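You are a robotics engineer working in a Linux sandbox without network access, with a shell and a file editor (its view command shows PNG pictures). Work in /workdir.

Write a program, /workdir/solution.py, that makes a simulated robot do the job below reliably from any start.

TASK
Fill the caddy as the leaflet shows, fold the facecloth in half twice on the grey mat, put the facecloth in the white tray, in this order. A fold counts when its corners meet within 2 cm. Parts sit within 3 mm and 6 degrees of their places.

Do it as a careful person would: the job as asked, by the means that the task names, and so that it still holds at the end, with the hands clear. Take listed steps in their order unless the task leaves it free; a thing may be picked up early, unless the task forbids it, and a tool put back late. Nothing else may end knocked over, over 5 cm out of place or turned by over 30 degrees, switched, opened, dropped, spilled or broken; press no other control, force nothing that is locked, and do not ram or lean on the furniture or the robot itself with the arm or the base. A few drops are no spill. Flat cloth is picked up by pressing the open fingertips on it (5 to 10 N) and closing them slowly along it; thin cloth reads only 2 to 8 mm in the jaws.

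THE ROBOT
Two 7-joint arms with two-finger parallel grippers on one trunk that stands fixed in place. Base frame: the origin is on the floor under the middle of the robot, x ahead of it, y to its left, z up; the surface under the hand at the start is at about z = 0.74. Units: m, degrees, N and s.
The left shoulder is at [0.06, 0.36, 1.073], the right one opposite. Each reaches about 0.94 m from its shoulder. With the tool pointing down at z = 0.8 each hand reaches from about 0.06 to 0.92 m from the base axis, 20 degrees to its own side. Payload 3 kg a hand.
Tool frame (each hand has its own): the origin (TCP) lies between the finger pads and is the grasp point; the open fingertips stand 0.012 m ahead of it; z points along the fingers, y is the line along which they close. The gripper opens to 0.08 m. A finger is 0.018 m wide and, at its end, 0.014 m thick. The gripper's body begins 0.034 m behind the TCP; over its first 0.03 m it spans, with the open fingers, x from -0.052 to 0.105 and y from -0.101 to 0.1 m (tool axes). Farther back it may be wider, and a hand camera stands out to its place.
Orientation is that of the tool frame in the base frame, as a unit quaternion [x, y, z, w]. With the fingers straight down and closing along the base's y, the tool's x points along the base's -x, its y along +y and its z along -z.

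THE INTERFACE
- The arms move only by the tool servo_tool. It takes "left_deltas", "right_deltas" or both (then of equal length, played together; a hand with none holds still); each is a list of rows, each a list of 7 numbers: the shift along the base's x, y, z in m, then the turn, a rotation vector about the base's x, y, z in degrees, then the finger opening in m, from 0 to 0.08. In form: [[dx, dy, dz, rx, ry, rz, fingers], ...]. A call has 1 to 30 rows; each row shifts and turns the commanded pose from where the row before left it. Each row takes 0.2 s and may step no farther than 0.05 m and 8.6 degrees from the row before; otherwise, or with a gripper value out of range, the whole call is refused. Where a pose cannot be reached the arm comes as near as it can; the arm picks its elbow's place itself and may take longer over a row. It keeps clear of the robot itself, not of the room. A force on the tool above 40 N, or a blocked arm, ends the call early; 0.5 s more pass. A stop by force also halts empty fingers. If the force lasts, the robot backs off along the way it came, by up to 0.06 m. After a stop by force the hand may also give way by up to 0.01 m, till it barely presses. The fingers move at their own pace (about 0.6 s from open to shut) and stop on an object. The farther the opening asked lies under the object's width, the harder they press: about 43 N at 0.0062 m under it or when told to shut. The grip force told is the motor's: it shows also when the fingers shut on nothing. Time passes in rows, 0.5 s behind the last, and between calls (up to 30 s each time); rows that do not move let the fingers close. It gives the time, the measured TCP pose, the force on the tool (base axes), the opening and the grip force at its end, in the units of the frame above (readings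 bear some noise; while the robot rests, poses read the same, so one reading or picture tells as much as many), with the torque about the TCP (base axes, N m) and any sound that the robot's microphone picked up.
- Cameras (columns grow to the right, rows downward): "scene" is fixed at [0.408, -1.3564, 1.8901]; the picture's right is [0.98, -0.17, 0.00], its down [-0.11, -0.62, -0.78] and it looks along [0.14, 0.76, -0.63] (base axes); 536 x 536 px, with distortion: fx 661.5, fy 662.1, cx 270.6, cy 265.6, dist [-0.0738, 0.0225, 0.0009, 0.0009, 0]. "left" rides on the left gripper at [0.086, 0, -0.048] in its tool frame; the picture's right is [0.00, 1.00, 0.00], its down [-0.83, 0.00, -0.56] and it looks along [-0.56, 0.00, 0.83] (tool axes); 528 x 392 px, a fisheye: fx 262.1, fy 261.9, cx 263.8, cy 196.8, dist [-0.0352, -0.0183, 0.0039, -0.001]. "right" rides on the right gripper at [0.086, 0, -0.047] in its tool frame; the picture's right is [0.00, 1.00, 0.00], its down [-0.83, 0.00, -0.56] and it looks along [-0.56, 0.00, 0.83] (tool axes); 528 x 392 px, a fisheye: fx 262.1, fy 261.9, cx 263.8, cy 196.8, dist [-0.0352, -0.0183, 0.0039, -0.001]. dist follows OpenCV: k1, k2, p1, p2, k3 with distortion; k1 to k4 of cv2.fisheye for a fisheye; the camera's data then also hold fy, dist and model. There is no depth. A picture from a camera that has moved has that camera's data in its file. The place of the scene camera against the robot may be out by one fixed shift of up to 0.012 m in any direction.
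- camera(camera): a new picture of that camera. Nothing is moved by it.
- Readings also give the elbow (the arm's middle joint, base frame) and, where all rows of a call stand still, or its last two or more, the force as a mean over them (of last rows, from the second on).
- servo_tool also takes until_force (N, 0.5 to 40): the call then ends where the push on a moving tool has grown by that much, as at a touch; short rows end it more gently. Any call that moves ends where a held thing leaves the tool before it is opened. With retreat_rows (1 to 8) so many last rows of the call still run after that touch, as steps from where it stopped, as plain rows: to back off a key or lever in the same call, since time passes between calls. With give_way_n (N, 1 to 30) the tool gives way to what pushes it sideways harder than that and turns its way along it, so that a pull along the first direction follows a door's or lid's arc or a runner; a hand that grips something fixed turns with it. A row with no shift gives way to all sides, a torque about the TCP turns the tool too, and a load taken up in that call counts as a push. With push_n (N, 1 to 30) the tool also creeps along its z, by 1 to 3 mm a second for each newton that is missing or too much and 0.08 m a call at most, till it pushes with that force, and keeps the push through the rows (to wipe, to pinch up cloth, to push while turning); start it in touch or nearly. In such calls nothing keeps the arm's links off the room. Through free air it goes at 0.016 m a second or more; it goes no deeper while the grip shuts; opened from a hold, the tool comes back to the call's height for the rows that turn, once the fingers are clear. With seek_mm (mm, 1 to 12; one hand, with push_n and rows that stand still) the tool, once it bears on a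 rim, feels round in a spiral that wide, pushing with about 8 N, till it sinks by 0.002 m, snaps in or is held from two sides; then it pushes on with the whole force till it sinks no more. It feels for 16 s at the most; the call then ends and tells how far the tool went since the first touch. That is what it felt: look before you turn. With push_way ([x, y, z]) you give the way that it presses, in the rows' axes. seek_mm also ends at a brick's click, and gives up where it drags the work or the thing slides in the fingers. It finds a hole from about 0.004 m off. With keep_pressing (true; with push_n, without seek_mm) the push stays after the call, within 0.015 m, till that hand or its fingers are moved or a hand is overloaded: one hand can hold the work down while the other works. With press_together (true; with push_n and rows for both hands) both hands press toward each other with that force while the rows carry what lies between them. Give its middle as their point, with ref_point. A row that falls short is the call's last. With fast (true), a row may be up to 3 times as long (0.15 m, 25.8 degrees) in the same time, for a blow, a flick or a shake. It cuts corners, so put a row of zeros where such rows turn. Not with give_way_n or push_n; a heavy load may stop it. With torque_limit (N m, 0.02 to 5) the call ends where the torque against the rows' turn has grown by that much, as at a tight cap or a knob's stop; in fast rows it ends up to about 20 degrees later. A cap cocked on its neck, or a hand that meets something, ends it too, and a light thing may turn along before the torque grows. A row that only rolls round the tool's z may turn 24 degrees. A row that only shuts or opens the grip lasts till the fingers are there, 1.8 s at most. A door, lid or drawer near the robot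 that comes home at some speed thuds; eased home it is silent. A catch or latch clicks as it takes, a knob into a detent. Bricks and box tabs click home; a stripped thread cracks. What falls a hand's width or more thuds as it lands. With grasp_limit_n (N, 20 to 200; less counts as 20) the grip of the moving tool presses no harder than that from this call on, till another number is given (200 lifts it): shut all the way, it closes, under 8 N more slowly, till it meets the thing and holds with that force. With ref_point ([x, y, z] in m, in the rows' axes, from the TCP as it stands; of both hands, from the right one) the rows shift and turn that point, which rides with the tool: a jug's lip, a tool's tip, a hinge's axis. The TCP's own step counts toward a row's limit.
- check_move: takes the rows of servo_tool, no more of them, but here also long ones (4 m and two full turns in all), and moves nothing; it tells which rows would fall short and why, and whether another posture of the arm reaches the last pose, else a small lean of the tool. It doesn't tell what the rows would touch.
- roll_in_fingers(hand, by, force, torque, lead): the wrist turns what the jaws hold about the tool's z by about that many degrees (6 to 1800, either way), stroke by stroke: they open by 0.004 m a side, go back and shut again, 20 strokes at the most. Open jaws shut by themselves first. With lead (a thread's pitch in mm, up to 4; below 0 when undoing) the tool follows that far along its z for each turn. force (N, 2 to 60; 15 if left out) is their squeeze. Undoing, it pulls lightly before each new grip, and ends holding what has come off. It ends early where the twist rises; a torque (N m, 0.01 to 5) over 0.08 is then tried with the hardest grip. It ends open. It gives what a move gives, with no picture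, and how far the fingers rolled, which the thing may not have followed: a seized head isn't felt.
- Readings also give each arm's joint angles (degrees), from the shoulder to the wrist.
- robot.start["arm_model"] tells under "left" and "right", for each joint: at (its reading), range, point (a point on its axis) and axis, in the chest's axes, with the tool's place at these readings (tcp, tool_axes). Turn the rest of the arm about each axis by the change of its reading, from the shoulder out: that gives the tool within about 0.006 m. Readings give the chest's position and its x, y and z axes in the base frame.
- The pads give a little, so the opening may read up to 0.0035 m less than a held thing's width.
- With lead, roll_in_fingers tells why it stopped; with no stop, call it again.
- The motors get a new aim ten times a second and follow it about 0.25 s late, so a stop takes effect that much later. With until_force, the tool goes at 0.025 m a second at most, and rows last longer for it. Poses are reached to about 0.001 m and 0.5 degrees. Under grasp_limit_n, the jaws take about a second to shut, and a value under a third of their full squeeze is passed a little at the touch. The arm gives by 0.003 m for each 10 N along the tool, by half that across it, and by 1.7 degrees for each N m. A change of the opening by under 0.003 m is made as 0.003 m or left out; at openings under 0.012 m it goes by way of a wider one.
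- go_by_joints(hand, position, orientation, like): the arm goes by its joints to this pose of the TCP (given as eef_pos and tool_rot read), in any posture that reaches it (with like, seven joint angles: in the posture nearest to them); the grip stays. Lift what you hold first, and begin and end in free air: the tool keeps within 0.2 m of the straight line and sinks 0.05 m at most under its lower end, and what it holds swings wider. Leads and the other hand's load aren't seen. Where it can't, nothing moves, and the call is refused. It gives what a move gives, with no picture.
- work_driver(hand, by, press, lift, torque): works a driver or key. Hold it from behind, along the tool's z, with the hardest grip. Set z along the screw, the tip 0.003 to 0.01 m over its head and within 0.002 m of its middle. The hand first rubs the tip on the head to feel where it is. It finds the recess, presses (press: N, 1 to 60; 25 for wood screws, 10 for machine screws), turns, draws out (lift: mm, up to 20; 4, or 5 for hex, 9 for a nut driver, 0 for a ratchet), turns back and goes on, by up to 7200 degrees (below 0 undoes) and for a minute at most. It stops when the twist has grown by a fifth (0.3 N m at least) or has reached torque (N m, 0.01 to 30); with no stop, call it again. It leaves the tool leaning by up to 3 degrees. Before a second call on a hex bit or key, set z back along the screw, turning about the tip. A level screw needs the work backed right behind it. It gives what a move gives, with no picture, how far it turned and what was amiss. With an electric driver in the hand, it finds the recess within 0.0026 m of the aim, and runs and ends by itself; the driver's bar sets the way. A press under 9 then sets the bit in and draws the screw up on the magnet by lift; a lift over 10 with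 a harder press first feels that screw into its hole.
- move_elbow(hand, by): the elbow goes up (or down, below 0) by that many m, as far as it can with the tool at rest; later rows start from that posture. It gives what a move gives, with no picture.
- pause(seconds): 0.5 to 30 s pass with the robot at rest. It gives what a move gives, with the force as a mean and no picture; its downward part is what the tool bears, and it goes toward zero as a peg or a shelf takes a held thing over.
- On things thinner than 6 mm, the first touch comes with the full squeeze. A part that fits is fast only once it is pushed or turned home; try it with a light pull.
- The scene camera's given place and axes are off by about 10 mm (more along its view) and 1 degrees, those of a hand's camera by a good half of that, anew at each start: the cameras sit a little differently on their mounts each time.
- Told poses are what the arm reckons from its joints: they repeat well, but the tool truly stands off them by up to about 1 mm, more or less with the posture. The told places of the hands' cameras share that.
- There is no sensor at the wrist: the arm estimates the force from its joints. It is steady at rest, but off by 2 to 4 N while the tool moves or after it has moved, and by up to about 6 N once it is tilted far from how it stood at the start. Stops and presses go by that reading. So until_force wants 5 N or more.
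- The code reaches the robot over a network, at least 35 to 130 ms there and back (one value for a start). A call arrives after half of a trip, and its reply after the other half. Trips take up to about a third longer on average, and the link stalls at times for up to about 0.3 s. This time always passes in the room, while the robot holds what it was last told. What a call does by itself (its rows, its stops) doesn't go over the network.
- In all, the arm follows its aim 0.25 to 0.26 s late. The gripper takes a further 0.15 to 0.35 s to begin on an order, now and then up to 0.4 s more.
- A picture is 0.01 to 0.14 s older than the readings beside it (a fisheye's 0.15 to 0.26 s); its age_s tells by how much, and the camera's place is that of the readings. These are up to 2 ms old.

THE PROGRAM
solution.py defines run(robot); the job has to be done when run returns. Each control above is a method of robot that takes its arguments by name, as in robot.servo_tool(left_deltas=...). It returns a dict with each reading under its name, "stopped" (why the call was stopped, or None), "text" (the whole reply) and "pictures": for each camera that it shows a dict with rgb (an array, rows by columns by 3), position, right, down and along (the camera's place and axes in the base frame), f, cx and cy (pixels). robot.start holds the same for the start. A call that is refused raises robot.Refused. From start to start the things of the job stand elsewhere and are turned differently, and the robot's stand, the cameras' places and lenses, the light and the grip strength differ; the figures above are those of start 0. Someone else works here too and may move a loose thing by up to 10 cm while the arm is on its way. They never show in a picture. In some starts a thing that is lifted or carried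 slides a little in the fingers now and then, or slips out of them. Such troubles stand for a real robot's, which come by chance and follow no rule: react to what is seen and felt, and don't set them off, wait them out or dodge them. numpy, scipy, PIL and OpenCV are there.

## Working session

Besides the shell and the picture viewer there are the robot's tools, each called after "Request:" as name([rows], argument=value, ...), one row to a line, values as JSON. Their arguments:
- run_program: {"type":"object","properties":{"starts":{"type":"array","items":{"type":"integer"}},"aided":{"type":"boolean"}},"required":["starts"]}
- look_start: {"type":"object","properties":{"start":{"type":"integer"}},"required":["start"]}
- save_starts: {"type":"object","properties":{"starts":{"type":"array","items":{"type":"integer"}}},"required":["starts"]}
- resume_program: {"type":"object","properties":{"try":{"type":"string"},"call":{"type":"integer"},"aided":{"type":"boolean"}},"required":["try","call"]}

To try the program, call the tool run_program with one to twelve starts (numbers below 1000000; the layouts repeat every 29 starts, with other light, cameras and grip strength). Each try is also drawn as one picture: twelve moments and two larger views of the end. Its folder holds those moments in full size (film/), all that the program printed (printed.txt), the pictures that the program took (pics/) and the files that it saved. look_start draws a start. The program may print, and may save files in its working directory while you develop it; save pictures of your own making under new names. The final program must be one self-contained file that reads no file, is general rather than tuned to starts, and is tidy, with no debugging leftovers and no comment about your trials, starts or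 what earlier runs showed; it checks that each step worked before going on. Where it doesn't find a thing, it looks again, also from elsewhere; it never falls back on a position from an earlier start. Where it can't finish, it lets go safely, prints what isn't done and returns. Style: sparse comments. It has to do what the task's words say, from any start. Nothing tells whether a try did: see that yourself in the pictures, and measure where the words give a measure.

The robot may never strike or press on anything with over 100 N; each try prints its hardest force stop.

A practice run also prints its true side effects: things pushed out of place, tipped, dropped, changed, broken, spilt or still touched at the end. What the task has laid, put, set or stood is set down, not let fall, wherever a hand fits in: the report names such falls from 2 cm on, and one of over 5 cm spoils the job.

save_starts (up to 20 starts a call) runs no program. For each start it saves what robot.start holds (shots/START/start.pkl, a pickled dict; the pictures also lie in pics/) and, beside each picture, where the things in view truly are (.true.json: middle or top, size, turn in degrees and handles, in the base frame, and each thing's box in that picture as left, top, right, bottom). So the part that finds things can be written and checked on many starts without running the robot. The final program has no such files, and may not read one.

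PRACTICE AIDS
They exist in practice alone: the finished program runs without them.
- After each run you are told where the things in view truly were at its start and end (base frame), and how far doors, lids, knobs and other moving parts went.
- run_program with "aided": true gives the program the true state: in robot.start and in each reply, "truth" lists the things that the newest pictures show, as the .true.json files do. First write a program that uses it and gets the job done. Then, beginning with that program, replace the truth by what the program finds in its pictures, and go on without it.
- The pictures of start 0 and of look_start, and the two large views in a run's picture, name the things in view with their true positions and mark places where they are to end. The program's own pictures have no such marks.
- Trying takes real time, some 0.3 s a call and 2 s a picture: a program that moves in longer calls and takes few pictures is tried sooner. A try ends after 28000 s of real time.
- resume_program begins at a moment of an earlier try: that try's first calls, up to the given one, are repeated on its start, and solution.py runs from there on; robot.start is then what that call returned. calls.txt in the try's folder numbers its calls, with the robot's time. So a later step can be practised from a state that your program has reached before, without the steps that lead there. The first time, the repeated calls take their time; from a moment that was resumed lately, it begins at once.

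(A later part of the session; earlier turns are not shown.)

```bash
cd /workdir; cat src/10_shapes.py src/20_vision.py src/25_search.py
```

```text
"""Fill the manicure caddy, fold the facecloth twice on the mat and lay it in the tray."""
import contextlib
from typing import NamedTuple

import cv2
import numpy as np
from scipy.optimize import least_squares
from scipy.spatial.transform import Rotation as Rot

TABLE = 0.74
HANDS = ('left', 'right')
SIDE = {'left': 1, 'right': -1}
UP = np.array([0.0, 0.0, 1.0])

# Mean and spread of log(R/G), log(B/G) and log brightness, relative to the table top.
COLOURS = {
    'pink': ((0.0, 0.0, -0.15), (0.04, 0.04, 0.45)),
    'white': ((-0.13, -0.03, 0.0), (0.04, 0.045, 0.45)),
    'grey': ((-0.19, 0.045, -0.6), (0.045, 0.04, 0.35)),
    'cloth': ((0.02, 0.33, -0.7), (0.05, 0.08, 0.45)),
    'violet': ((0.12, 0.56, -0.6), (0.07, 0.09, 0.6)),
    'blue': ((-0.48, 0.31, -0.55), (0.14, 0.08, 0.45)),
    'teal': ((-0.58, -0.05, -0.8), (0.16, 0.07, 0.6)),
    'wood': ((0.06, -0.39, -0.55), (0.05, 0.08, 0.5)),
    'yellow': ((0.04, -0.8, -0.6), (0.06, 0.2, 0.45)),
    'red': ((0.5, -0.39, -0.95), (0.08, 0.1, 0.45)),
    'amber': ((0.29, -0.28, -1.25), (0.08, 0.16, 0.35)),
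    'black': ((-0.1, -0.03, -1.8), (0.12, 0.1, 0.4)),
}

# Pockets in the caddy's frame: u, v, size, depth (mm).
POCKETS = {
    'bottle': (-85, 32, 30.7, 12), 'jar': (-22, 30, 50.8, 12), 'block': (40, 32, (25.8, 25.8), 16),
    'tub': (88, 32, 36.7, 12), 'bowl': (-75, -34, 46.4, 9), 'dropper': (-10, -36, 25.7, 12),
    'brush': (62, -34, (70.9, 25), 6),
}

# Convex pieces from the foot up: surface, z0, z1, size and, if it tapers, size at z1 (mm; a pair is a box).
SHAPES = {
    'bottle': [('blue', 1.1, 18.5, 29.9), ('white', 18.5, 45.3, 29.9), ('blue', 45.3, 55.4, 29.9),
               ('blue', 55.4, 62.6, 29.9, 19.2), ('white', 62.6, 83.6, 19.2), ('white', 83.6, 85.5, 19.2, 16)],
    'jar': [('glass', 0.2, 49.7, 49.7), ('cotton', 3, 31.7, 41.1), ('light', 31.7, 31.7, 41.1)],
    'block': [('violet', 0.8, 84.1, (25, 25)), ('top', 84.1, 84.1, (25, 25))],
    'tub': [('yellow', 0.7, 15.4, 36), ('white', 15.4, 37.4, 36.6), ('yellow', 37.4, 39.8, 36),
            ('white', 39.8, 50.6, 37.2), ('top', 50.6, 50.6, 37.2)],
    'bowl': [('glaze', 2.9, 14.3, 44.8), ('glaze', 14.3, 33.5, 44.8, 56), ('teal', 33.5, 33.5, 56),
             ('top', 35.5, 35.5, 52.3)],
    'dropper': [('amber', 2.3, 15.1, 25.3), ('label', 15.1, 35.1, 25.3), ('amber', 35.1, 43.8, 25.5, 15.5),
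                ('black', 43.8, 53.6, 15.5), ('black', 53.6, 68.3, 9.4)],
    'brush': [('red', 0.5, 12.3, (69.7, 23.4)), ('tufts', 12.3, 24, (64, 19))],
    'lid': [('wood', 0, 6.9, 43), ('wood', 6.9, 12.7, 51.8), ('top', 12.7, 12.7, 51.8), ('wood', 12.7, 25.7, 13.9),
            ('top', 25.7, 25.7, 13.9)],
    'caddy': [('wood', 1.8, 23.1, (235.2, 134.7))]
    + [('dark', 23.1, 23.1, size, size, (u, v)) for u, v, size, _ in POCKETS.values()],
    'mat': [('grey', 0, 0, (339.4, 359.1, 15))],
    'tray': [('white', 0, 28, (197, 197, 12), (200, 200, 12))],
}


def unit(v):
    return np.asarray(v, float) / np.linalg.norm(v)


def at(p, z):
    return np.array([p[0], p[1], z])


def spin(degrees):
    return Rot.from_euler('z', degrees, degrees=True)


def heading(degrees):
    return np.array([np.cos(np.radians(degrees)), np.sin(np.radians(degrees))])


def bearing(v):
    return np.degrees(np.arctan2(v[1], v[0]))


def wrap(angle, period=360):
    return (angle + period / 2) % period - period / 2


def section(size):
    """Outline of a circle, a box or a box with rounded corners, in mm."""
    if np.isscalar(size):
        return heading(np.arange(0, 360, 7.5)).T * size / 2
    radius = size[2] if len(size) > 2 else 0
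    half = np.array(size[:2]) / 2 - radius
    arcs = [half * sign + radius * heading(90 * k + np.linspace(0, 90, 5 if radius else 1)).T
            for k, sign in enumerate([(1, 1), (-1, 1), (-1, -1), (1, -1)])]
    return np.vstack(arcs)


class Piece:
    def __init__(self, surface, z0, z1, size0, size1=None, middle=(0, 0)):
        self.surface = surface
        self.rings = np.array([np.c_[section(s) + middle, np.full(len(section(s)), z)]
                               for s, z in ((size0, z0), (size1 or size0, z1))]) / 1000


class Thing:
    """A rigid thing: its pieces, the middle of its foot, its attitude and how deep it is sunk in a pocket."""

    def __init__(self, name, p=(0, 0, TABLE), q=None, sunk=0.0):
        self.name, self.sunk = name, sunk
        self.pieces = [Piece(*row) for row in SHAPES[name]]
        self.p = np.array(p, float)
        self.q = Rot.identity() if q is None else q
        self.corners = np.vstack([piece.rings.reshape(-1, 3) for piece in self.pieces])
        self.height = self.corners[:, 2].max()
        self.radius = np.hypot(*self.corners[:, :2].T).max()
        size = SHAPES[name][0][3]
        self.period = 0 if np.isscalar(size) else 90 if size[0] == size[1] else 180
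        self.support = 0.0

    def world(self, points):
        return points @ self.q.as_matrix().T + self.p

    def copy(self):
        return Thing(self.name, self.p, self.q, self.sunk)

    def exposed(self, piece):
        """The corners of a piece above the pocket's rim, with more points along long edges, which a lens bends."""
        rings = np.maximum(piece.rings, [-1, -1, self.sunk])
        following = np.roll(rings, -1, axis=1)
        count = int(np.linalg.norm(following - rings, axis=2).max() / 0.015) + 1
        return np.vstack([(rings + (following - rings) * k / count).reshape(-1, 3) for k in range(count)])

    def points(self):
        return self.world(self.corners)

    def place(self, middle, q):
        self.p, self.q = middle - q.apply(UP) * self.height / 2, q

    def take_pose(self, other):
        self.p, self.q, self.sunk, self.support = other.p, other.q, other.sunk, other.support

    @property
    def middle(self):
        return self.p + self.q.apply(UP) * self.height / 2

    @property
    def yaw(self):
        return bearing(self.q.apply([1, 0, 0]))

    @property
    def tilt(self):
        return np.degrees(np.arccos(np.clip(self.q.apply(UP)[2], -1, 1)))


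# How far a fit may move a thing: shifts (m) along and turns (degrees) about three axes.
ON_TABLE = (0.02, 0.02, 0, 0, 0, 15)
FREE = (0.01, 0.01, 0.01, 15, 15, 15)


def log_colour(rgb):
    logs = np.log(rgb + 4)
    return np.stack([logs[..., 0] - logs[..., 1], logs[..., 2] - logs[..., 1], logs.mean(-1)], -1)


def colour_odds(colour):
    """How well colours, relative to the table top, agree with each known one."""
    return {name: np.exp(-0.5 * (((colour - mean) / spread) ** 2).sum(-1).clip(0, 60)).astype(np.float32)
            for name, (mean, spread) in COLOURS.items()}


def sample(image, uv, how=cv2.INTER_LINEAR):
    flat = uv.reshape(-1, 2).astype(np.float32)
    count = len(flat)
    maps = np.resize(flat, (-(-max(count, 1) // 1024), 1024, 2))
    out = cv2.remap(image, maps, None, how)
    return out.reshape(-1, *image.shape[2:])[:count].reshape(uv.shape[:-1] + image.shape[2:])


def box_corners(x, y, z):
    return np.array([[a, b, c] for a in x for b in y for c in z], float)


def finger_corners(opening, side):
    half = opening / 2
    tip = box_corners((-0.012, 0.012), (half - 0.001, half + 0.016), (-0.01, 0.013))
    root = box_corners((-0.013, 0.013), (half + 0.004, half + 0.028), (-0.034, -0.008))
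    return np.vstack([tip, root]) * [1, side, 1]


class Eye:
    """A hand camera: the error of its mount and the colour in which it sees the table."""

    def __init__(self):
        self.error = np.zeros(6)
        self.table = None

    def set(self, error, views):
        self.error = np.array(error, float)
        for view in views:
            view.aim()


class View:
    """One fisheye picture."""

    def __init__(self, picture, eye, tool, opening):
        self.picture, self.eye, self.tool, self.opening = picture, eye, tool, opening
        self.rgb = picture['rgb'].astype(np.float32)
        left, _, right = np.linalg.svd(np.array([picture[k] for k in ('right', 'down', 'along')]).T)
        self.told_axes = left @ right
        self.aim()
        if eye.table is None:
            eye.table = self.table_colour()
        odds = colour_odds(log_colour(cv2.GaussianBlur(self.rgb, (0, 0), 0.7)) - eye.table)
        total = sum(odds.values()) + 1e-6
        self.share = {name: value / total for name, value in odds.items()}
        self.share.update(dict.fromkeys(('light', 'tufts', 'dark'), self.share['white']))
        self.share['grey'] += self.share['white']

    def aim(self):
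        self.axes = self.told_axes @ Rot.from_rotvec(self.eye.error[3:]).as_matrix()
        self.p = np.array(self.picture['position']) + self.told_axes @ self.eye.error[:3]
        self.known_clear = None

    def project(self, points):
        q = (points - self.p) @ self.axes
        k = self.picture['dist']
        r = np.hypot(q[..., 0], q[..., 1]) + 1e-12
        t = np.minimum(np.arctan2(r, q[..., 2]), 1.6)
        t2 = t * t
        scale = t * (1 + t2 * (k[0] + t2 * (k[1] + t2 * (k[2] + t2 * k[3])))) / r
        return np.stack([self.picture['f'] * scale * q[..., 0] + self.picture['cx'],
                         self.picture['fy'] * scale * q[..., 1] + self.picture['cy']], -1)

    def table_colour(self):
        """The colour that, taken for the table top's, best explains all that is seen there, whatever the cast."""
        x, y = np.meshgrid(np.arange(0.56, 0.88, 0.004), np.arange(-0.3, 0.3, 0.004) + self.p[1])
        rgb = sample(cv2.GaussianBlur(self.rgb, (0, 0), 1.5), self.project(np.stack([x, y, 0 * x + TABLE], -1)))
        colour = log_colour(rgb.reshape(-1, 3))
        guesses = colour[::53]
        odds = colour_odds(colour[::11] - guesses[:, None])
        table = guesses[(np.log(sum(odds.values()) + 0.01).mean(1) + 0.2 * odds['pink'].mean(1)).argmax()]
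        return np.median(colour[(abs(colour - table) < (0.06, 0.08, 0.8)).all(1)], 0)

    def fill(self, canvas, points, value):
        hull = cv2.convexHull(self.project(points).astype(np.float32))
        cv2.fillConvexPoly(canvas, np.round(hull * 16).astype(np.int32), value, shift=4)

    @property
    def clear(self):
        if self.known_clear is None:
            self.known_clear = self.clear_part()
        return self.known_clear

    def clear_part(self):
        """Pixels within the lens that the gripper doesn't hide."""
        rows, columns = np.indices(self.rgb.shape[:2])
        inside = np.hypot(columns - self.picture['cx'], rows - self.picture['cy']) < 0.95 * self.picture['f']
        clear = (inside & (rows > 2) & (rows < 0.88 * len(rows))).astype(np.uint8)
        for side in (1, -1):
            self.fill(clear, self.tool[0] + self.tool[1].apply(finger_corners(self.opening, side)), 0)
        return clear

    def paint(self, things):
        """Number of the piece seen at each pixel, and the list of pieces with their things."""
        canvas = np.zeros(self.clear.shape, np.uint8)
        pieces = [(None, None)]
        for thing in sorted(things, key=lambda t: (t.radius < 0.1, -np.linalg.norm((t.p - self.p)[:2]))):
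            for piece in thing.pieces:
                self.fill(canvas, thing.world(thing.exposed(piece)), len(pieces))
                pieces.append((thing, piece))
        return canvas, pieces

    def shows(self, thing, others):
        """Whether most of a thing would be in sight."""
        canvas, pieces = self.paint([thing, *others])
        seen = np.array([owner is thing for owner, _ in pieces])[canvas] & (self.clear > 0)
        return seen.sum() > max(0.8 * (self.paint([thing])[0] > 0).sum(), 300)

    def contour(self, thing, piece):
        """Points along the outline of a piece: in its own frame, in the picture, and their outward normals."""
        points = thing.exposed(piece)
        uv = self.project(thing.world(points))
        corners = points[cv2.convexHull(uv.astype(np.float32), returnPoints=False)[:, 0]]
        corners = np.vstack([corners, corners[:1]])
        outline = self.project(thing.world(corners))
        along = np.r_[0, np.cumsum(np.linalg.norm(np.diff(outline, axis=0), axis=1))]
        steps = np.arange(1, along[-1] - 1, max(3, along[-1] / 150))
        before, local, after = (np.stack([np.interp(steps + d, along, c) for c in corners.T], -1) for d in (-1, 0, 1))
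        a, b, c = (self.project(thing.world(points)) for points in (before, local, after))
        length = np.linalg.norm(c - a, axis=1)
        normal = (c - a)[:, ::-1] * [1, -1] / (length[:, None] + 1e-9)
        smooth = length > 0.95 * (np.linalg.norm(b - a, axis=1) + np.linalg.norm(c - b, axis=1))
        return local[smooth], b[smooth], normal[smooth]

    def edges(self, thing, scene, reach):
        """Edges found near the outline of a thing: its points, where they are seen, normals, number sought."""
        canvas, pieces = scene
        surfaces = np.array([piece.surface if piece else '' for _, piece in pieces])
        found, sought = [], 0
        for number, (owner, piece) in enumerate(pieces):
            if owner is not thing or piece.surface in ('tufts', 'cotton') or (
                    reach > 3 and piece.surface not in self.share):
                continue
            local, uv, normal = self.contour(thing, piece)
            inner, outer = (sample(canvas, uv + d * normal, cv2.INTER_NEAREST) for d in (-1.5, 2))
            keep = (inner == number) & (outer != number)
            keep &= (surfaces[outer] != piece.surface) | ((reach <= 3) & (outer < number - 1))
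            for d in (-3, 3):
                keep &= sample(self.clear, uv + d * normal, cv2.INTER_NEAREST) > 0
            if keep.any():
                local, uv, normal = local[keep], uv[keep], normal[keep]
                offset, good = self.step_along(uv, normal, piece.surface, reach)
                found.append(np.c_[local, uv + normal * offset[:, None], normal][good])
                sought += len(uv)
        found = np.vstack(found) if found else np.zeros((0, 7))
        return found[:, :3], found[:, 3:5], found[:, 5:7], sought

    def step_along(self, uv, normal, surface, reach):
        """Distance along each normal to an edge, and whether it is a clear one. From afar, colours tell which."""
        s = np.arange(-reach - 4, reach + 4.1, 0.5)
        lines = uv[:, None] + normal[:, None] * s[:, None]
        across = normal[:, None, ::-1] * [1, -1]
        rgb = sum(sample(self.rgb, lines + d * across, cv2.INTER_CUBIC) for d in (-1, 0, 1)) / 3
        slope = np.linalg.norm(rgb[:, 5:-9] - rgb[:, 9:-5], axis=-1) / np.sqrt(rgb[:, 7:-7].mean(-1).clip(0) + 20)
        merit = slope[:, 1:-1] * (slope[:, 1:-1] >= slope[:, :-2]) * (slope[:, 1:-1] >= slope[:, 2:])
        if reach > 3 and surface == 'dark':
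            level = np.log(rgb.mean(-1).clip(1))
            merit *= (level[:, 11:-5] - level[:, 5:-11] > 0.08) * sample(self.share['wood'], lines[:, 13:-3])
        elif reach > 3:
            level = sample(self.share[surface], lines)
            merit *= level[:, 3:-13] - level[:, 13:-3] > 0.4
        rows = np.arange(len(uv))
        best = (merit * (1 - 0.5 * (s[8:-8] / reach) ** 2)).argmax(1)
        a, b, c = (slope[rows, best + d] for d in (0, 1, 2))
        return s[best + 8] + 0.25 * (a - c) / np.minimum(a - 2 * b + c, -1e-6), merit[rows, best] > 0.6


def support(thing, views, others=()):
    """The share of a thing's visible outline that lies on edges."""
    hits = sought = 0
    for view in views:
        pixels = np.clip(0.18 / np.linalg.norm(thing.middle - view.p), 1, 2)
        local, uv, normal, count = view.edges(thing, view.paint([thing, *others]), 2 if pixels < 1.3 else 3)
        hits += (abs(((view.project(thing.world(local)) - uv) * normal).sum(1)) < pixels).sum()
        sought += count
    return hits / max(sought, 25)


def fit(thing, views, slack, reaches=(6, 3, 2), others=(), eye=None, axes=Rot.identity()):
    """Move a thing (and an eye's mount) until its outline lies on the edges seen."""
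    scale = np.r_[slack[:3], np.radians(slack[3:]), np.repeat([0.01, 0.015], 3) * (eye is not None)]
    free = np.flatnonzero(scale)
    middle, q, mount = thing.middle, thing.q, eye.error if eye else None

    def apply(x):
        change = np.zeros(12)
        change[free] = x * scale[free]
        thing.place(middle + axes.apply(change[:3]), Rot.from_rotvec(axes.apply(change[3:6])) * q)
        if eye:
            eye.set(mount + change[6:], views)

    def residuals(x):
        apply(x)
        return np.concatenate([((view.project(thing.world(local)) - uv) * normal).sum(1)
                               for view, (local, uv, normal, _) in zip(views, matches)] + [x])

    def slopes(x):
        here = residuals(x)
        return np.stack([(residuals(x + d) - here) / 1e-4 for d in np.eye(len(x)) * 1e-4], 1)

    x = np.zeros(len(free))
    for reach in reaches:
        matches = [view.edges(thing, view.paint([thing, *others]), reach) for view in views]
        x = least_squares(residuals, x, slopes, loss='cauchy', f_scale=reach / 4, xtol=1e-3, ftol=1e-4, max_nfev=15).x
        apply(x)
    thing.support = support(thing, views, others)
    return thing.support


def probes(thing):
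    """Points on a thing's coloured faces and, with a negative weight, just beside it."""
    rows = []
    pieces = [piece for piece in thing.pieces if piece.surface in (*COLOURS, 'light', 'tufts')]
    widths = [np.ptp(piece.rings[1, :, 0]) for piece in pieces]
    count = 16 if thing.radius > 0.1 else 8
    for k, piece in enumerate(pieces):
        low, high = (spaced(ring, count) for ring in piece.rings)
        outward = high * [1, 1, 0] / np.linalg.norm(high[:, :2], axis=1)[:, None]
        if high[0, 2] - low[0, 2] > 0.005:
            rows += [(piece.surface, p * [0.9, 0.9, 1], n, 1) for p, n in zip((low + high) / 2, outward)]
        if max(widths[k + 1:], default=0) < widths[k] / 2:
            inset = min(0.012, np.linalg.norm(high[:, :2], axis=1).min() / 4)
            rows += [(piece.surface, p - n * inset, UP, 1) for p, n in zip(high, outward)]
            if widths[k] > 0.55 * max(widths):
                rows += [(piece.surface, p + n * 0.012, UP, -0.6) for p, n in zip(high, outward)]
    return rows


def spaced(ring, count):
    ring = np.vstack([ring, ring[:1]])
    along = np.r_[0, np.cumsum(np.linalg.norm(np.diff(ring, axis=0), axis=1))]
    return np.stack([np.interp(np.arange(count) * along[-1] / count, along, c) for c in ring.T], -1)


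def likeness(thing, views, places, q):
    """How well the colours seen agree with the thing being at each of the places, in one attitude or one each."""
    sums = {}
    turn = q.as_matrix()
    for surface, point, normal, sign in probes(thing):
        points = places + turn @ point
        total = sums.setdefault(surface, np.full((2, len(places)), [[0.05], [0.5]]))
        for view in views:
            ray = view.p - points
            uv = view.project(points)
            weight = ((ray * (turn @ normal)).sum(1) / np.linalg.norm(ray, axis=1)).clip(0)
            weight *= sample(view.clear, uv, cv2.INTER_NEAREST)
            share = sample(view.share[surface], uv)
            if surface == 'grey':
                share += sample(view.share['cloth'], uv)
            total += [sign * weight * share, weight * (sign > 0)]
    return np.exp(np.mean([np.log((a / b).clip(0) + 0.1) for a, b in sums.values()], 0)) - 0.1


def grid(low, high, step, z=TABLE):
    x, y = np.meshgrid(np.arange(low[0], high[0], step), np.arange(low[1], high[1], step))
    return np.c_[x.ravel(), y.ravel(), np.full(x.size, z)]


def search(thing, views, places, step, yaws=None):
    """Stand the thing at the best of the places and yaws; gives its likeness there."""
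    yaws = np.arange(0, thing.period or 1, 22.5) if yaws is None else np.array(yaws)
    for _ in range(2):
        scores = np.array([likeness(thing, views, places, spin(yaw)) for yaw in yaws])
        k, i = np.unravel_index(scores.argmax(), scores.shape)
        thing.p, thing.q = places[i], spin(yaws[k])
        places = grid(thing.p - 1.5 * step, thing.p + 1.6 * step, step / 3, thing.p[2])
        yaws = yaws[k] + (np.arange(-20, 21, 5) if len(yaws) > 1 else np.zeros(1))
    return scores.max()


def standing(thing, views, places, step, others=(), yaws=None):
    """The best fit of a thing that stands upright at one of the places."""
    fits = [Thing(thing.name)]
    for _ in range(6):
        guess = Thing(thing.name)
        if not len(places) or search(guess, views, places, step, yaws) < 0.25:
            break
        for turn in (0, 22, 45, -22) if thing.name == 'block' else (0,):
            fits.append(Thing(thing.name, guess.p, spin(turn) * guess.q))
            fit(fits[-1], views, ON_TABLE, (8, 5, 3, 2), others)
        if max(result.support for result in fits) > 0.7:
            break
        places = places[np.linalg.norm(places - guess.p, axis=1) > 0.025]
    return max(fits, key=lambda result: result.support)


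def fallen(thing, views, centre, reach, allowed, others, guesses):
    """The best fit of a thing in any attitude near a point."""
    random, count = np.random.default_rng(0), 30000
    middles = at(centre, TABLE + 0.04) + random.uniform(-1, 1, (count, 3)) * [reach, reach, 0.032]
    turns = Rot.from_quat(random.normal(size=(count, 4)))
    for spread in (1, 0.6, 0.35, 0.2, 0.1, 0):
        places = middles - turns.apply(UP) * thing.height / 2
        scores = likeness(thing, views, places, turns) * (gap(middles, others) > 0) * allowed(middles)
        best = np.argsort(-scores)[:100]
        pick = np.repeat(best, 30)
        middles = middles[pick] + random.normal(size=(len(pick), 3)) * 0.012 * spread
        found = [Thing(thing.name, places[i], turns[i]) for i in best[::12] if scores[i] > 0.25]
        turns = Rot.from_rotvec(random.normal(size=(len(pick), 3)) * 0.45 * spread) * turns[pick]
    fits = [*found, *guesses]
    for guess in fits:
        for reaches in ((10, 6, 4), (5, 3, 3, 2)):
            fit(guess, views, FREE, reaches, others)
    return max([thing.copy(), *fits], key=lambda result: result.support)


def calibrate(eye, views, target, places, yaws, turns):
    """Find the target, and from its outline in several views the error of the camera's mount."""
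    guesses = []
    for along in (0, -0.014, 0.014):
        eye.set([0, 0, along, 0, 0, 0], views)
        guesses.append((search(target, views[:3], places, 0.014, yaws), eye.error, target.copy()))
    _, error, guess = max(guesses, key=lambda result: result[0])
    fits = []
    for turn in turns:
        eye.set(error, views)
        turned = Thing(target.name, guess.p, spin(turn) * guess.q)
        fits.append((fit(turned, views, ON_TABLE, (18, 12, 7, 4, 2, 2), eye=eye), eye.error, turned))
    _, error, best = max(fits, key=lambda result: result[0])
    target.take_pose(best)
    eye.set(error, views)
```

```bash
cd /workdir; cat src/30_arms.py src/40_plan.py src/90_run.py
```

```text
class Trouble(Exception):
    """A step that didn't work."""


def attitude(yaw=0.0, pitch=0.0):
    """Fingers down and closing along y, then leaning away from the camera's side and turned about the vertical."""
    return Rot.from_euler('ZY', [yaw, -pitch], degrees=True) * Rot.from_quat([0, 1, 0, 0])


def leaning(q, towards, degrees):
    """The attitude q with the wrist moved over towards a level direction."""
    return Rot.from_rotvec(np.radians(degrees) * np.array([-towards[1], towards[0], 0])) * q


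def shoulder(hand):
    return np.array([0.06, 0.36 * SIDE[hand], 1.073])


def spare_reach(hand, p, q):
    fingers = q.apply(UP)
    wrist = p - 0.207 * fingers - shoulder(hand)
    along = (wrist * fingers).sum(-1)
    across = np.sqrt(np.maximum((wrist ** 2).sum(-1) - along ** 2, 0))
    return 0.708 - np.hypot(along, across - 0.088)


def yaw_of(hand, q):
    """The turn of a hand about the vertical, within the range of its wrist."""
    middle = -40 * SIDE[hand]
    return wrap(bearing(q.apply([0, 1, 0])) - 90 - middle) + middle


def turning(hand, start, end, least=1):
    """The number of steps of a turn that stays within the wrist's range, and the attitudes on its way."""
    rolled = max(abs(q.apply([0, 1, 0])[2]) for q in (start, end)) > 0.5
    turn = 0 if rolled or (end * start.inv()).magnitude() < 0.15 else yaw_of(hand, end) - yaw_of(hand, start)
    lean = (spin(-turn) * end * start.inv()).as_rotvec()
    angle = np.hypot(turn, np.degrees(np.linalg.norm(lean))) + 0.1 * abs(turn) * np.linalg.norm(lean)
    count = max(least, int(np.ceil(angle / 7.5 - 1e-6)))
    return count, [spin(turn * t) * Rot.from_rotvec(lean * t) * start for t in np.linspace(0, 1, count + 1)]


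class Arms:
    """Moves both hands through absolute poses and takes their pictures."""

    def __init__(self, robot):
        self.robot = robot
        self.state = robot.start
        self.aim = {hand: self.pose(hand) for hand in HANDS}
        self.asked = {hand: 0.08 for hand in HANDS}
        self.eyes = {hand: Eye() for hand in HANDS}

    def pose(self, hand):
        return np.array(self.state[hand + '_eef_pos']), Rot.from_quat(self.state[hand + '_tool_rot'])

    def opening(self, hand):
        return self.state[hand + '_opening']

    def call(self, control, **arguments):
        try:
            self.state = getattr(self.robot, control)(**arguments)
        except self.robot.Refused as refusal:
            self.aim = {hand: self.pose(hand) for hand in HANDS}
            raise Trouble(f'a move was refused ({refusal})') from None

    def look(self, hand):
        picture = self.robot.camera(camera=hand)['pictures'][hand]
        return View(picture, self.eyes[hand], self.pose(hand), self.opening(hand))

    def rows(self, paths, step, rest):
        rows = {hand: [] for hand in paths}
        for leg in zip(*paths.values()):
            starts, count = dict(self.aim), 1
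            for hand, (p, q, opening) in zip(paths, leg):
                p0, q0 = starts[hand]
                self.aim[hand] = p, q = p0 if p is None else np.array(p, float), q0 if q is None else q
                count = max(count, int(np.ceil(np.linalg.norm(p - p0) / step - 1e-6)), turning(hand, q0, q)[0])
                if opening is not None:
                    self.asked[hand] = float(np.clip(opening, 0, 0.08))
            for hand in paths:
                (p0, q0), (p, q) = starts[hand], self.aim[hand]
                way = turning(hand, q0, q, count)[1]
                rows[hand] += [[*((p - p0) / count), *(b * a.inv()).as_rotvec(degrees=True), self.asked[hand]]
                               for a, b in zip(way, way[1:])]
        return {hand: rows[hand] + [[0] * 6 + [self.asked[hand]]] * rest for hand in paths}

    def move(self, paths, step=0.04, rest=0, **options):
        """Follow waypoints (position, attitude, opening; None keeps it). Gives why it ended early, or None."""
        rows, halted = self.rows(paths, step, rest), False
        for i in range(0, len(rows[next(iter(paths))]), 30):
            self.call('servo_tool', **{hand + '_deltas': rows[hand][i:i + 30] for hand in paths}, **options)
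            halted = 'out of reach' in self.state['text']
            if halted or self.state['stopped']:
                break
        why, pushing = self.state['stopped'], 'push_n' in options
        for hand in paths:
            p, q = self.pose(hand)
            off, turned = np.linalg.norm(p - self.aim[hand][0]), (q * self.aim[hand][1].inv()).magnitude()
            free = np.linalg.norm(self.state[hand + '_contact_force']) < 5
            if not pushing and (off > (0.008 if halted else 0.02) or turned > 0.07):
                trace('short', hand, (p - self.aim[hand][0]) * 1000, np.degrees(turned), why, self.state[hand + '_joint angles'])
                why = why or 'the arm fell short'
            if why or halted or pushing or (free and off > 0.0015):
                self.aim[hand] = (p, q)
        return why

    def go(self, hand, p=None, q=None, opening=None, **options):
        return self.move({hand: [(p, q, opening)]}, **options)

    def travel(self, paths, **options):
        why = self.move(paths, **options)
        if why:
            raise Trouble(why)

    def is_twisted(self, hand):
        """Whether the shoulder or the wrist has swung round towards the end of its range."""
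        first, second, _, _, fifth, sixth, _ = self.state[hand + '_joint angles']
        return abs(first) > 100 or second < -30 or (abs(fifth) > 120 and sixth < 0)

    def untwist(self, hand, p, q):
        trace('UNTWIST', hand, self.state[hand + '_joint angles'])
        self.call('go_by_joints', hand=hand, position=p.tolist(), orientation=q.as_quat().tolist(),
                  like=[0, 10, 0, 115, 0, 55, 0])
        self.aim[hand] = self.pose(hand)

    def shift(self, hand, by, **options):
        return self.go(hand, self.aim[hand][0] + by, **options)


# Ways to hold each thing: height of the grip over its foot, width there, turn of the hand against the thing,
# and how far from its middle (m, degrees).
GRIPS = {
    'bottle': [(0.076, 0.018, 0, 0)], 'jar': [(0.042, 0.05, 0, 0)], 'block': [(0.072, 0.025, 0, 0)],
    'tub': [(0.044, 0.037, 0, 0)], 'lid': [(0.029, 0.013, 0, 0)], 'dropper': [(0.055, 0.015, 0, 0)],
    'bowl': [(0.036, 0.056, 0, 0)],
    'brush': [(0.026, 0.066, 90, -0.004), (0.026, 0.021, 0, 0.021), (0.026, 0.021, 0, -0.021)],
}
FALLEN_GRIPS = {
    'bottle': [(0.048, 0.03, 0, 0)], 'jar': [(0.032, 0.05, 0, 0)], 'block': [(0.05, 0.025, 0, 0)],
    'tub': [(0.032, 0.037, 0, 0)], 'lid': [(0.014, 0.052, 0, 0)], 'dropper': [(0.032, 0.025, 0, 0)],
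    'bowl': [(0.03, 0.054, 0, 0)], 'brush': [(0.014, 0.07, 90, 0)],
}


def hand_points(opening):
    """Points over the gripper, its camera, its fingers and the wrist, in the tool's frame."""
    half = opening / 2
    parts = [((-0.022, 0.022), (-0.102, 0.102), -0.034), ((-0.033, 0.033), (-0.04, 0.04), -0.055),
             ((-0.053, -0.02), (-0.016, 0.016), -0.038), ((0.072, 0.108), (-0.016, 0.016), -0.042),
             ((0.02, 0.072), (-0.016, 0.016), -0.05)]
    for side in (1, -1):
        parts += [((-0.011, 0.011), (side * half, side * (half + 0.015)), 0.012),
                  ((-0.011, 0.011), (side * half, side * (half + 0.027)), -0.01)]
    faces = [box_corners(*(np.linspace(a, b, int(abs(b - a) / 0.012) + 2) for a, b in (x, y)), [z])
             for x, y, z in parts]
    wrist = [np.c_[heading(np.arange(0, 360, 30)).T * radius, np.full(12, z)]
             for radius, z in ((0.055, -0.09), (0.06, -0.13), (0.09, -0.17), (0.09, -0.22))]
    return np.vstack(faces + wrist)


def gap(points, things):
    """Distance from each point to the nearest of the things, below zero inside one."""
    nearest = np.ones(points.shape[:-1])
    for thing in things:
        local = (points - thing.p) @ thing.q.as_matrix()
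        for piece in thing.pieces:
            half = np.ptp(piece.rings[0, :, :2], axis=0) / 2
            if thing.period:
                outside = abs(local[..., :2] - piece.rings[0, :, :2].mean(0)) - half
                level = np.linalg.norm(outside.clip(0), axis=-1) + outside.max(-1).clip(None, 0)
            else:
                level = np.linalg.norm(local[..., :2], axis=-1) - half[0]
            above = local[..., 2] - piece.rings[1, 0, 2]
            distance = np.hypot(level.clip(0), above.clip(0)) + np.maximum(level, above).clip(None, 0)
            nearest = np.minimum(nearest, distance)
    return nearest


class Pose(NamedTuple):
    merit: float
    p: np.ndarray
    q: Rot
    room: float


def best_pose(hand, thing, grip, pitch, play, things, back):
    """The best way round for the hand to hold a thing where it is, with so much play between the fingers."""
    height, width, turn, offset = grip
    things = [other for other in things if np.linalg.norm(other.p - thing.p) < 0.2 + other.radius]
    yaws = turn + np.arange(0, 360, thing.period or 7.5)
    q = thing.q * Rot.from_euler('z', yaws[:, None], degrees=True) * attitude(0, pitch)
    usable = (abs(q.apply([0, 1, 0])[:, 2]) < 0.35) & (q.apply(UP)[:, 2] < -0.42)
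    if not usable.any():
        return Pose(-9, thing.p, q[0], -1)
    yaws, q = yaws[usable], q[usable]
    p = thing.world(height * UP + offset * np.c_[heading(yaws).T, 0 * yaws])
    p[:, 2] = np.maximum(p[:, 2], max(thing.points()[:, 2].min(), TABLE) + 0.0185)
    world = np.einsum('kij,nj->kni', q.as_matrix(), hand_points(min(width + play, 0.08))) + p[:, None]
    leaflet = (back + 0.7 * (world[..., 2] - TABLE) - world[..., 0]) * 0.8 + 0.01
    room = np.minimum(gap(world, things), np.minimum(leaflet, world[..., 2] - TABLE + 0.002)).min(1)
    camera, seen = p + q.apply([0.086, 0, -0.048]), thing.p + 0.02 * UP
    sight = gap(seen + (camera - seen)[:, None] * np.linspace(0.3, 0.9, 7)[:, None], things).min(1)
    closing = q.apply([0, 1, 0]).T
    yaws = wrap(bearing(closing) - 90 + 40 * SIDE[hand]) - 40 * SIDE[hand]
    wrist = SIDE[hand] * (yaws - bearing(thing.p - shoulder(hand)))
    spare = spare_reach(hand, p, q)
    merit = np.minimum(room, 0.008) * 3 + np.minimum(room, 0.02) + 0.2 * sight.clip(-0.01, 0.01) - 4e-5 * abs(wrist)
    merit += 20 * np.minimum(spare - 0.002, 0) + np.minimum(spare - 0.01, 0) - (wrist > 110) - (wrist < -195)
    merit -= 0.5 * closing[2] ** 2 + 0.1 * (1 + q.apply(UP)[:, 2]) ** 2
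    best = merit.argmax()
    return Pose(merit[best], p[best], q[best], room[best])


def plan_transfer(hand, thing, goals, things, back, failed=()):
    """Choose the grip and the hand's poses for taking a thing and standing it at one of the goals."""
    pitches = (0, 5, -5, 10, -10, 15, -15, 20) if thing.tilt < 3 else range(-140, 141, 10)
    plans = []
    for grip in GRIPS[thing.name] + FALLEN_GRIPS[thing.name] * int(thing.tilt > 20):
        for pitch in pitches:
            take = best_pose(hand, thing, grip, pitch, 0.024, things, back)
            repeats = sum(np.linalg.norm(take.p - pose.p) < 0.015 and (take.q * pose.q.inv()).magnitude() < 0.25
                          for pose in failed)
            merit = take.merit - 4e-4 * abs(pitch) - 0.2 * abs(grip[3]) - 0.03 * repeats
            for goal in goals if take.room > -0.01 or not plans else ():
                put = best_pose(hand, goal, grip, pitch, 0.012, things, back)
                plans.append((merit + put.merit, grip, take, put, goal))
    return max(plans, key=lambda plan: plan[0])[1:]


def seat_of(name, caddy):
    """The thing as it stands once it is in its place."""
    u, v, _, depth = POCKETS['jar' if name == 'lid' else name]
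    foot = caddy.world(np.array([u, v, 24 - depth]) / 1000)
    if name == 'lid':
        return Thing(name, foot + 0.043 * UP, caddy.q, 0.0069)
    return Thing(name, foot, caddy.q, depth / 1000)


def run(robot):
    bench, folder = Bench(Arms(robot)), None
    try:
        bench.survey()
        Filler(bench).fill()
        folder = Folder(bench)
        folder.fold_and_stow()
    except Trouble as trouble:
        undone = [f'the {name} is not in the caddy' for name in ORDER if name not in bench.seated]
        undone += ['the facecloth is not folded twice'] * (not folder or folder.folds < 2)
        undone.append('the facecloth is not neatly in the tray')
        print(f'Stopped, as {trouble}. Not done:', '; '.join(undone) + '.')
        trace('TROUBLE final', trouble)
    with contextlib.suppress(Trouble):
        bench.let_go()
        for hand in HANDS:
            bench.park(hand)
```

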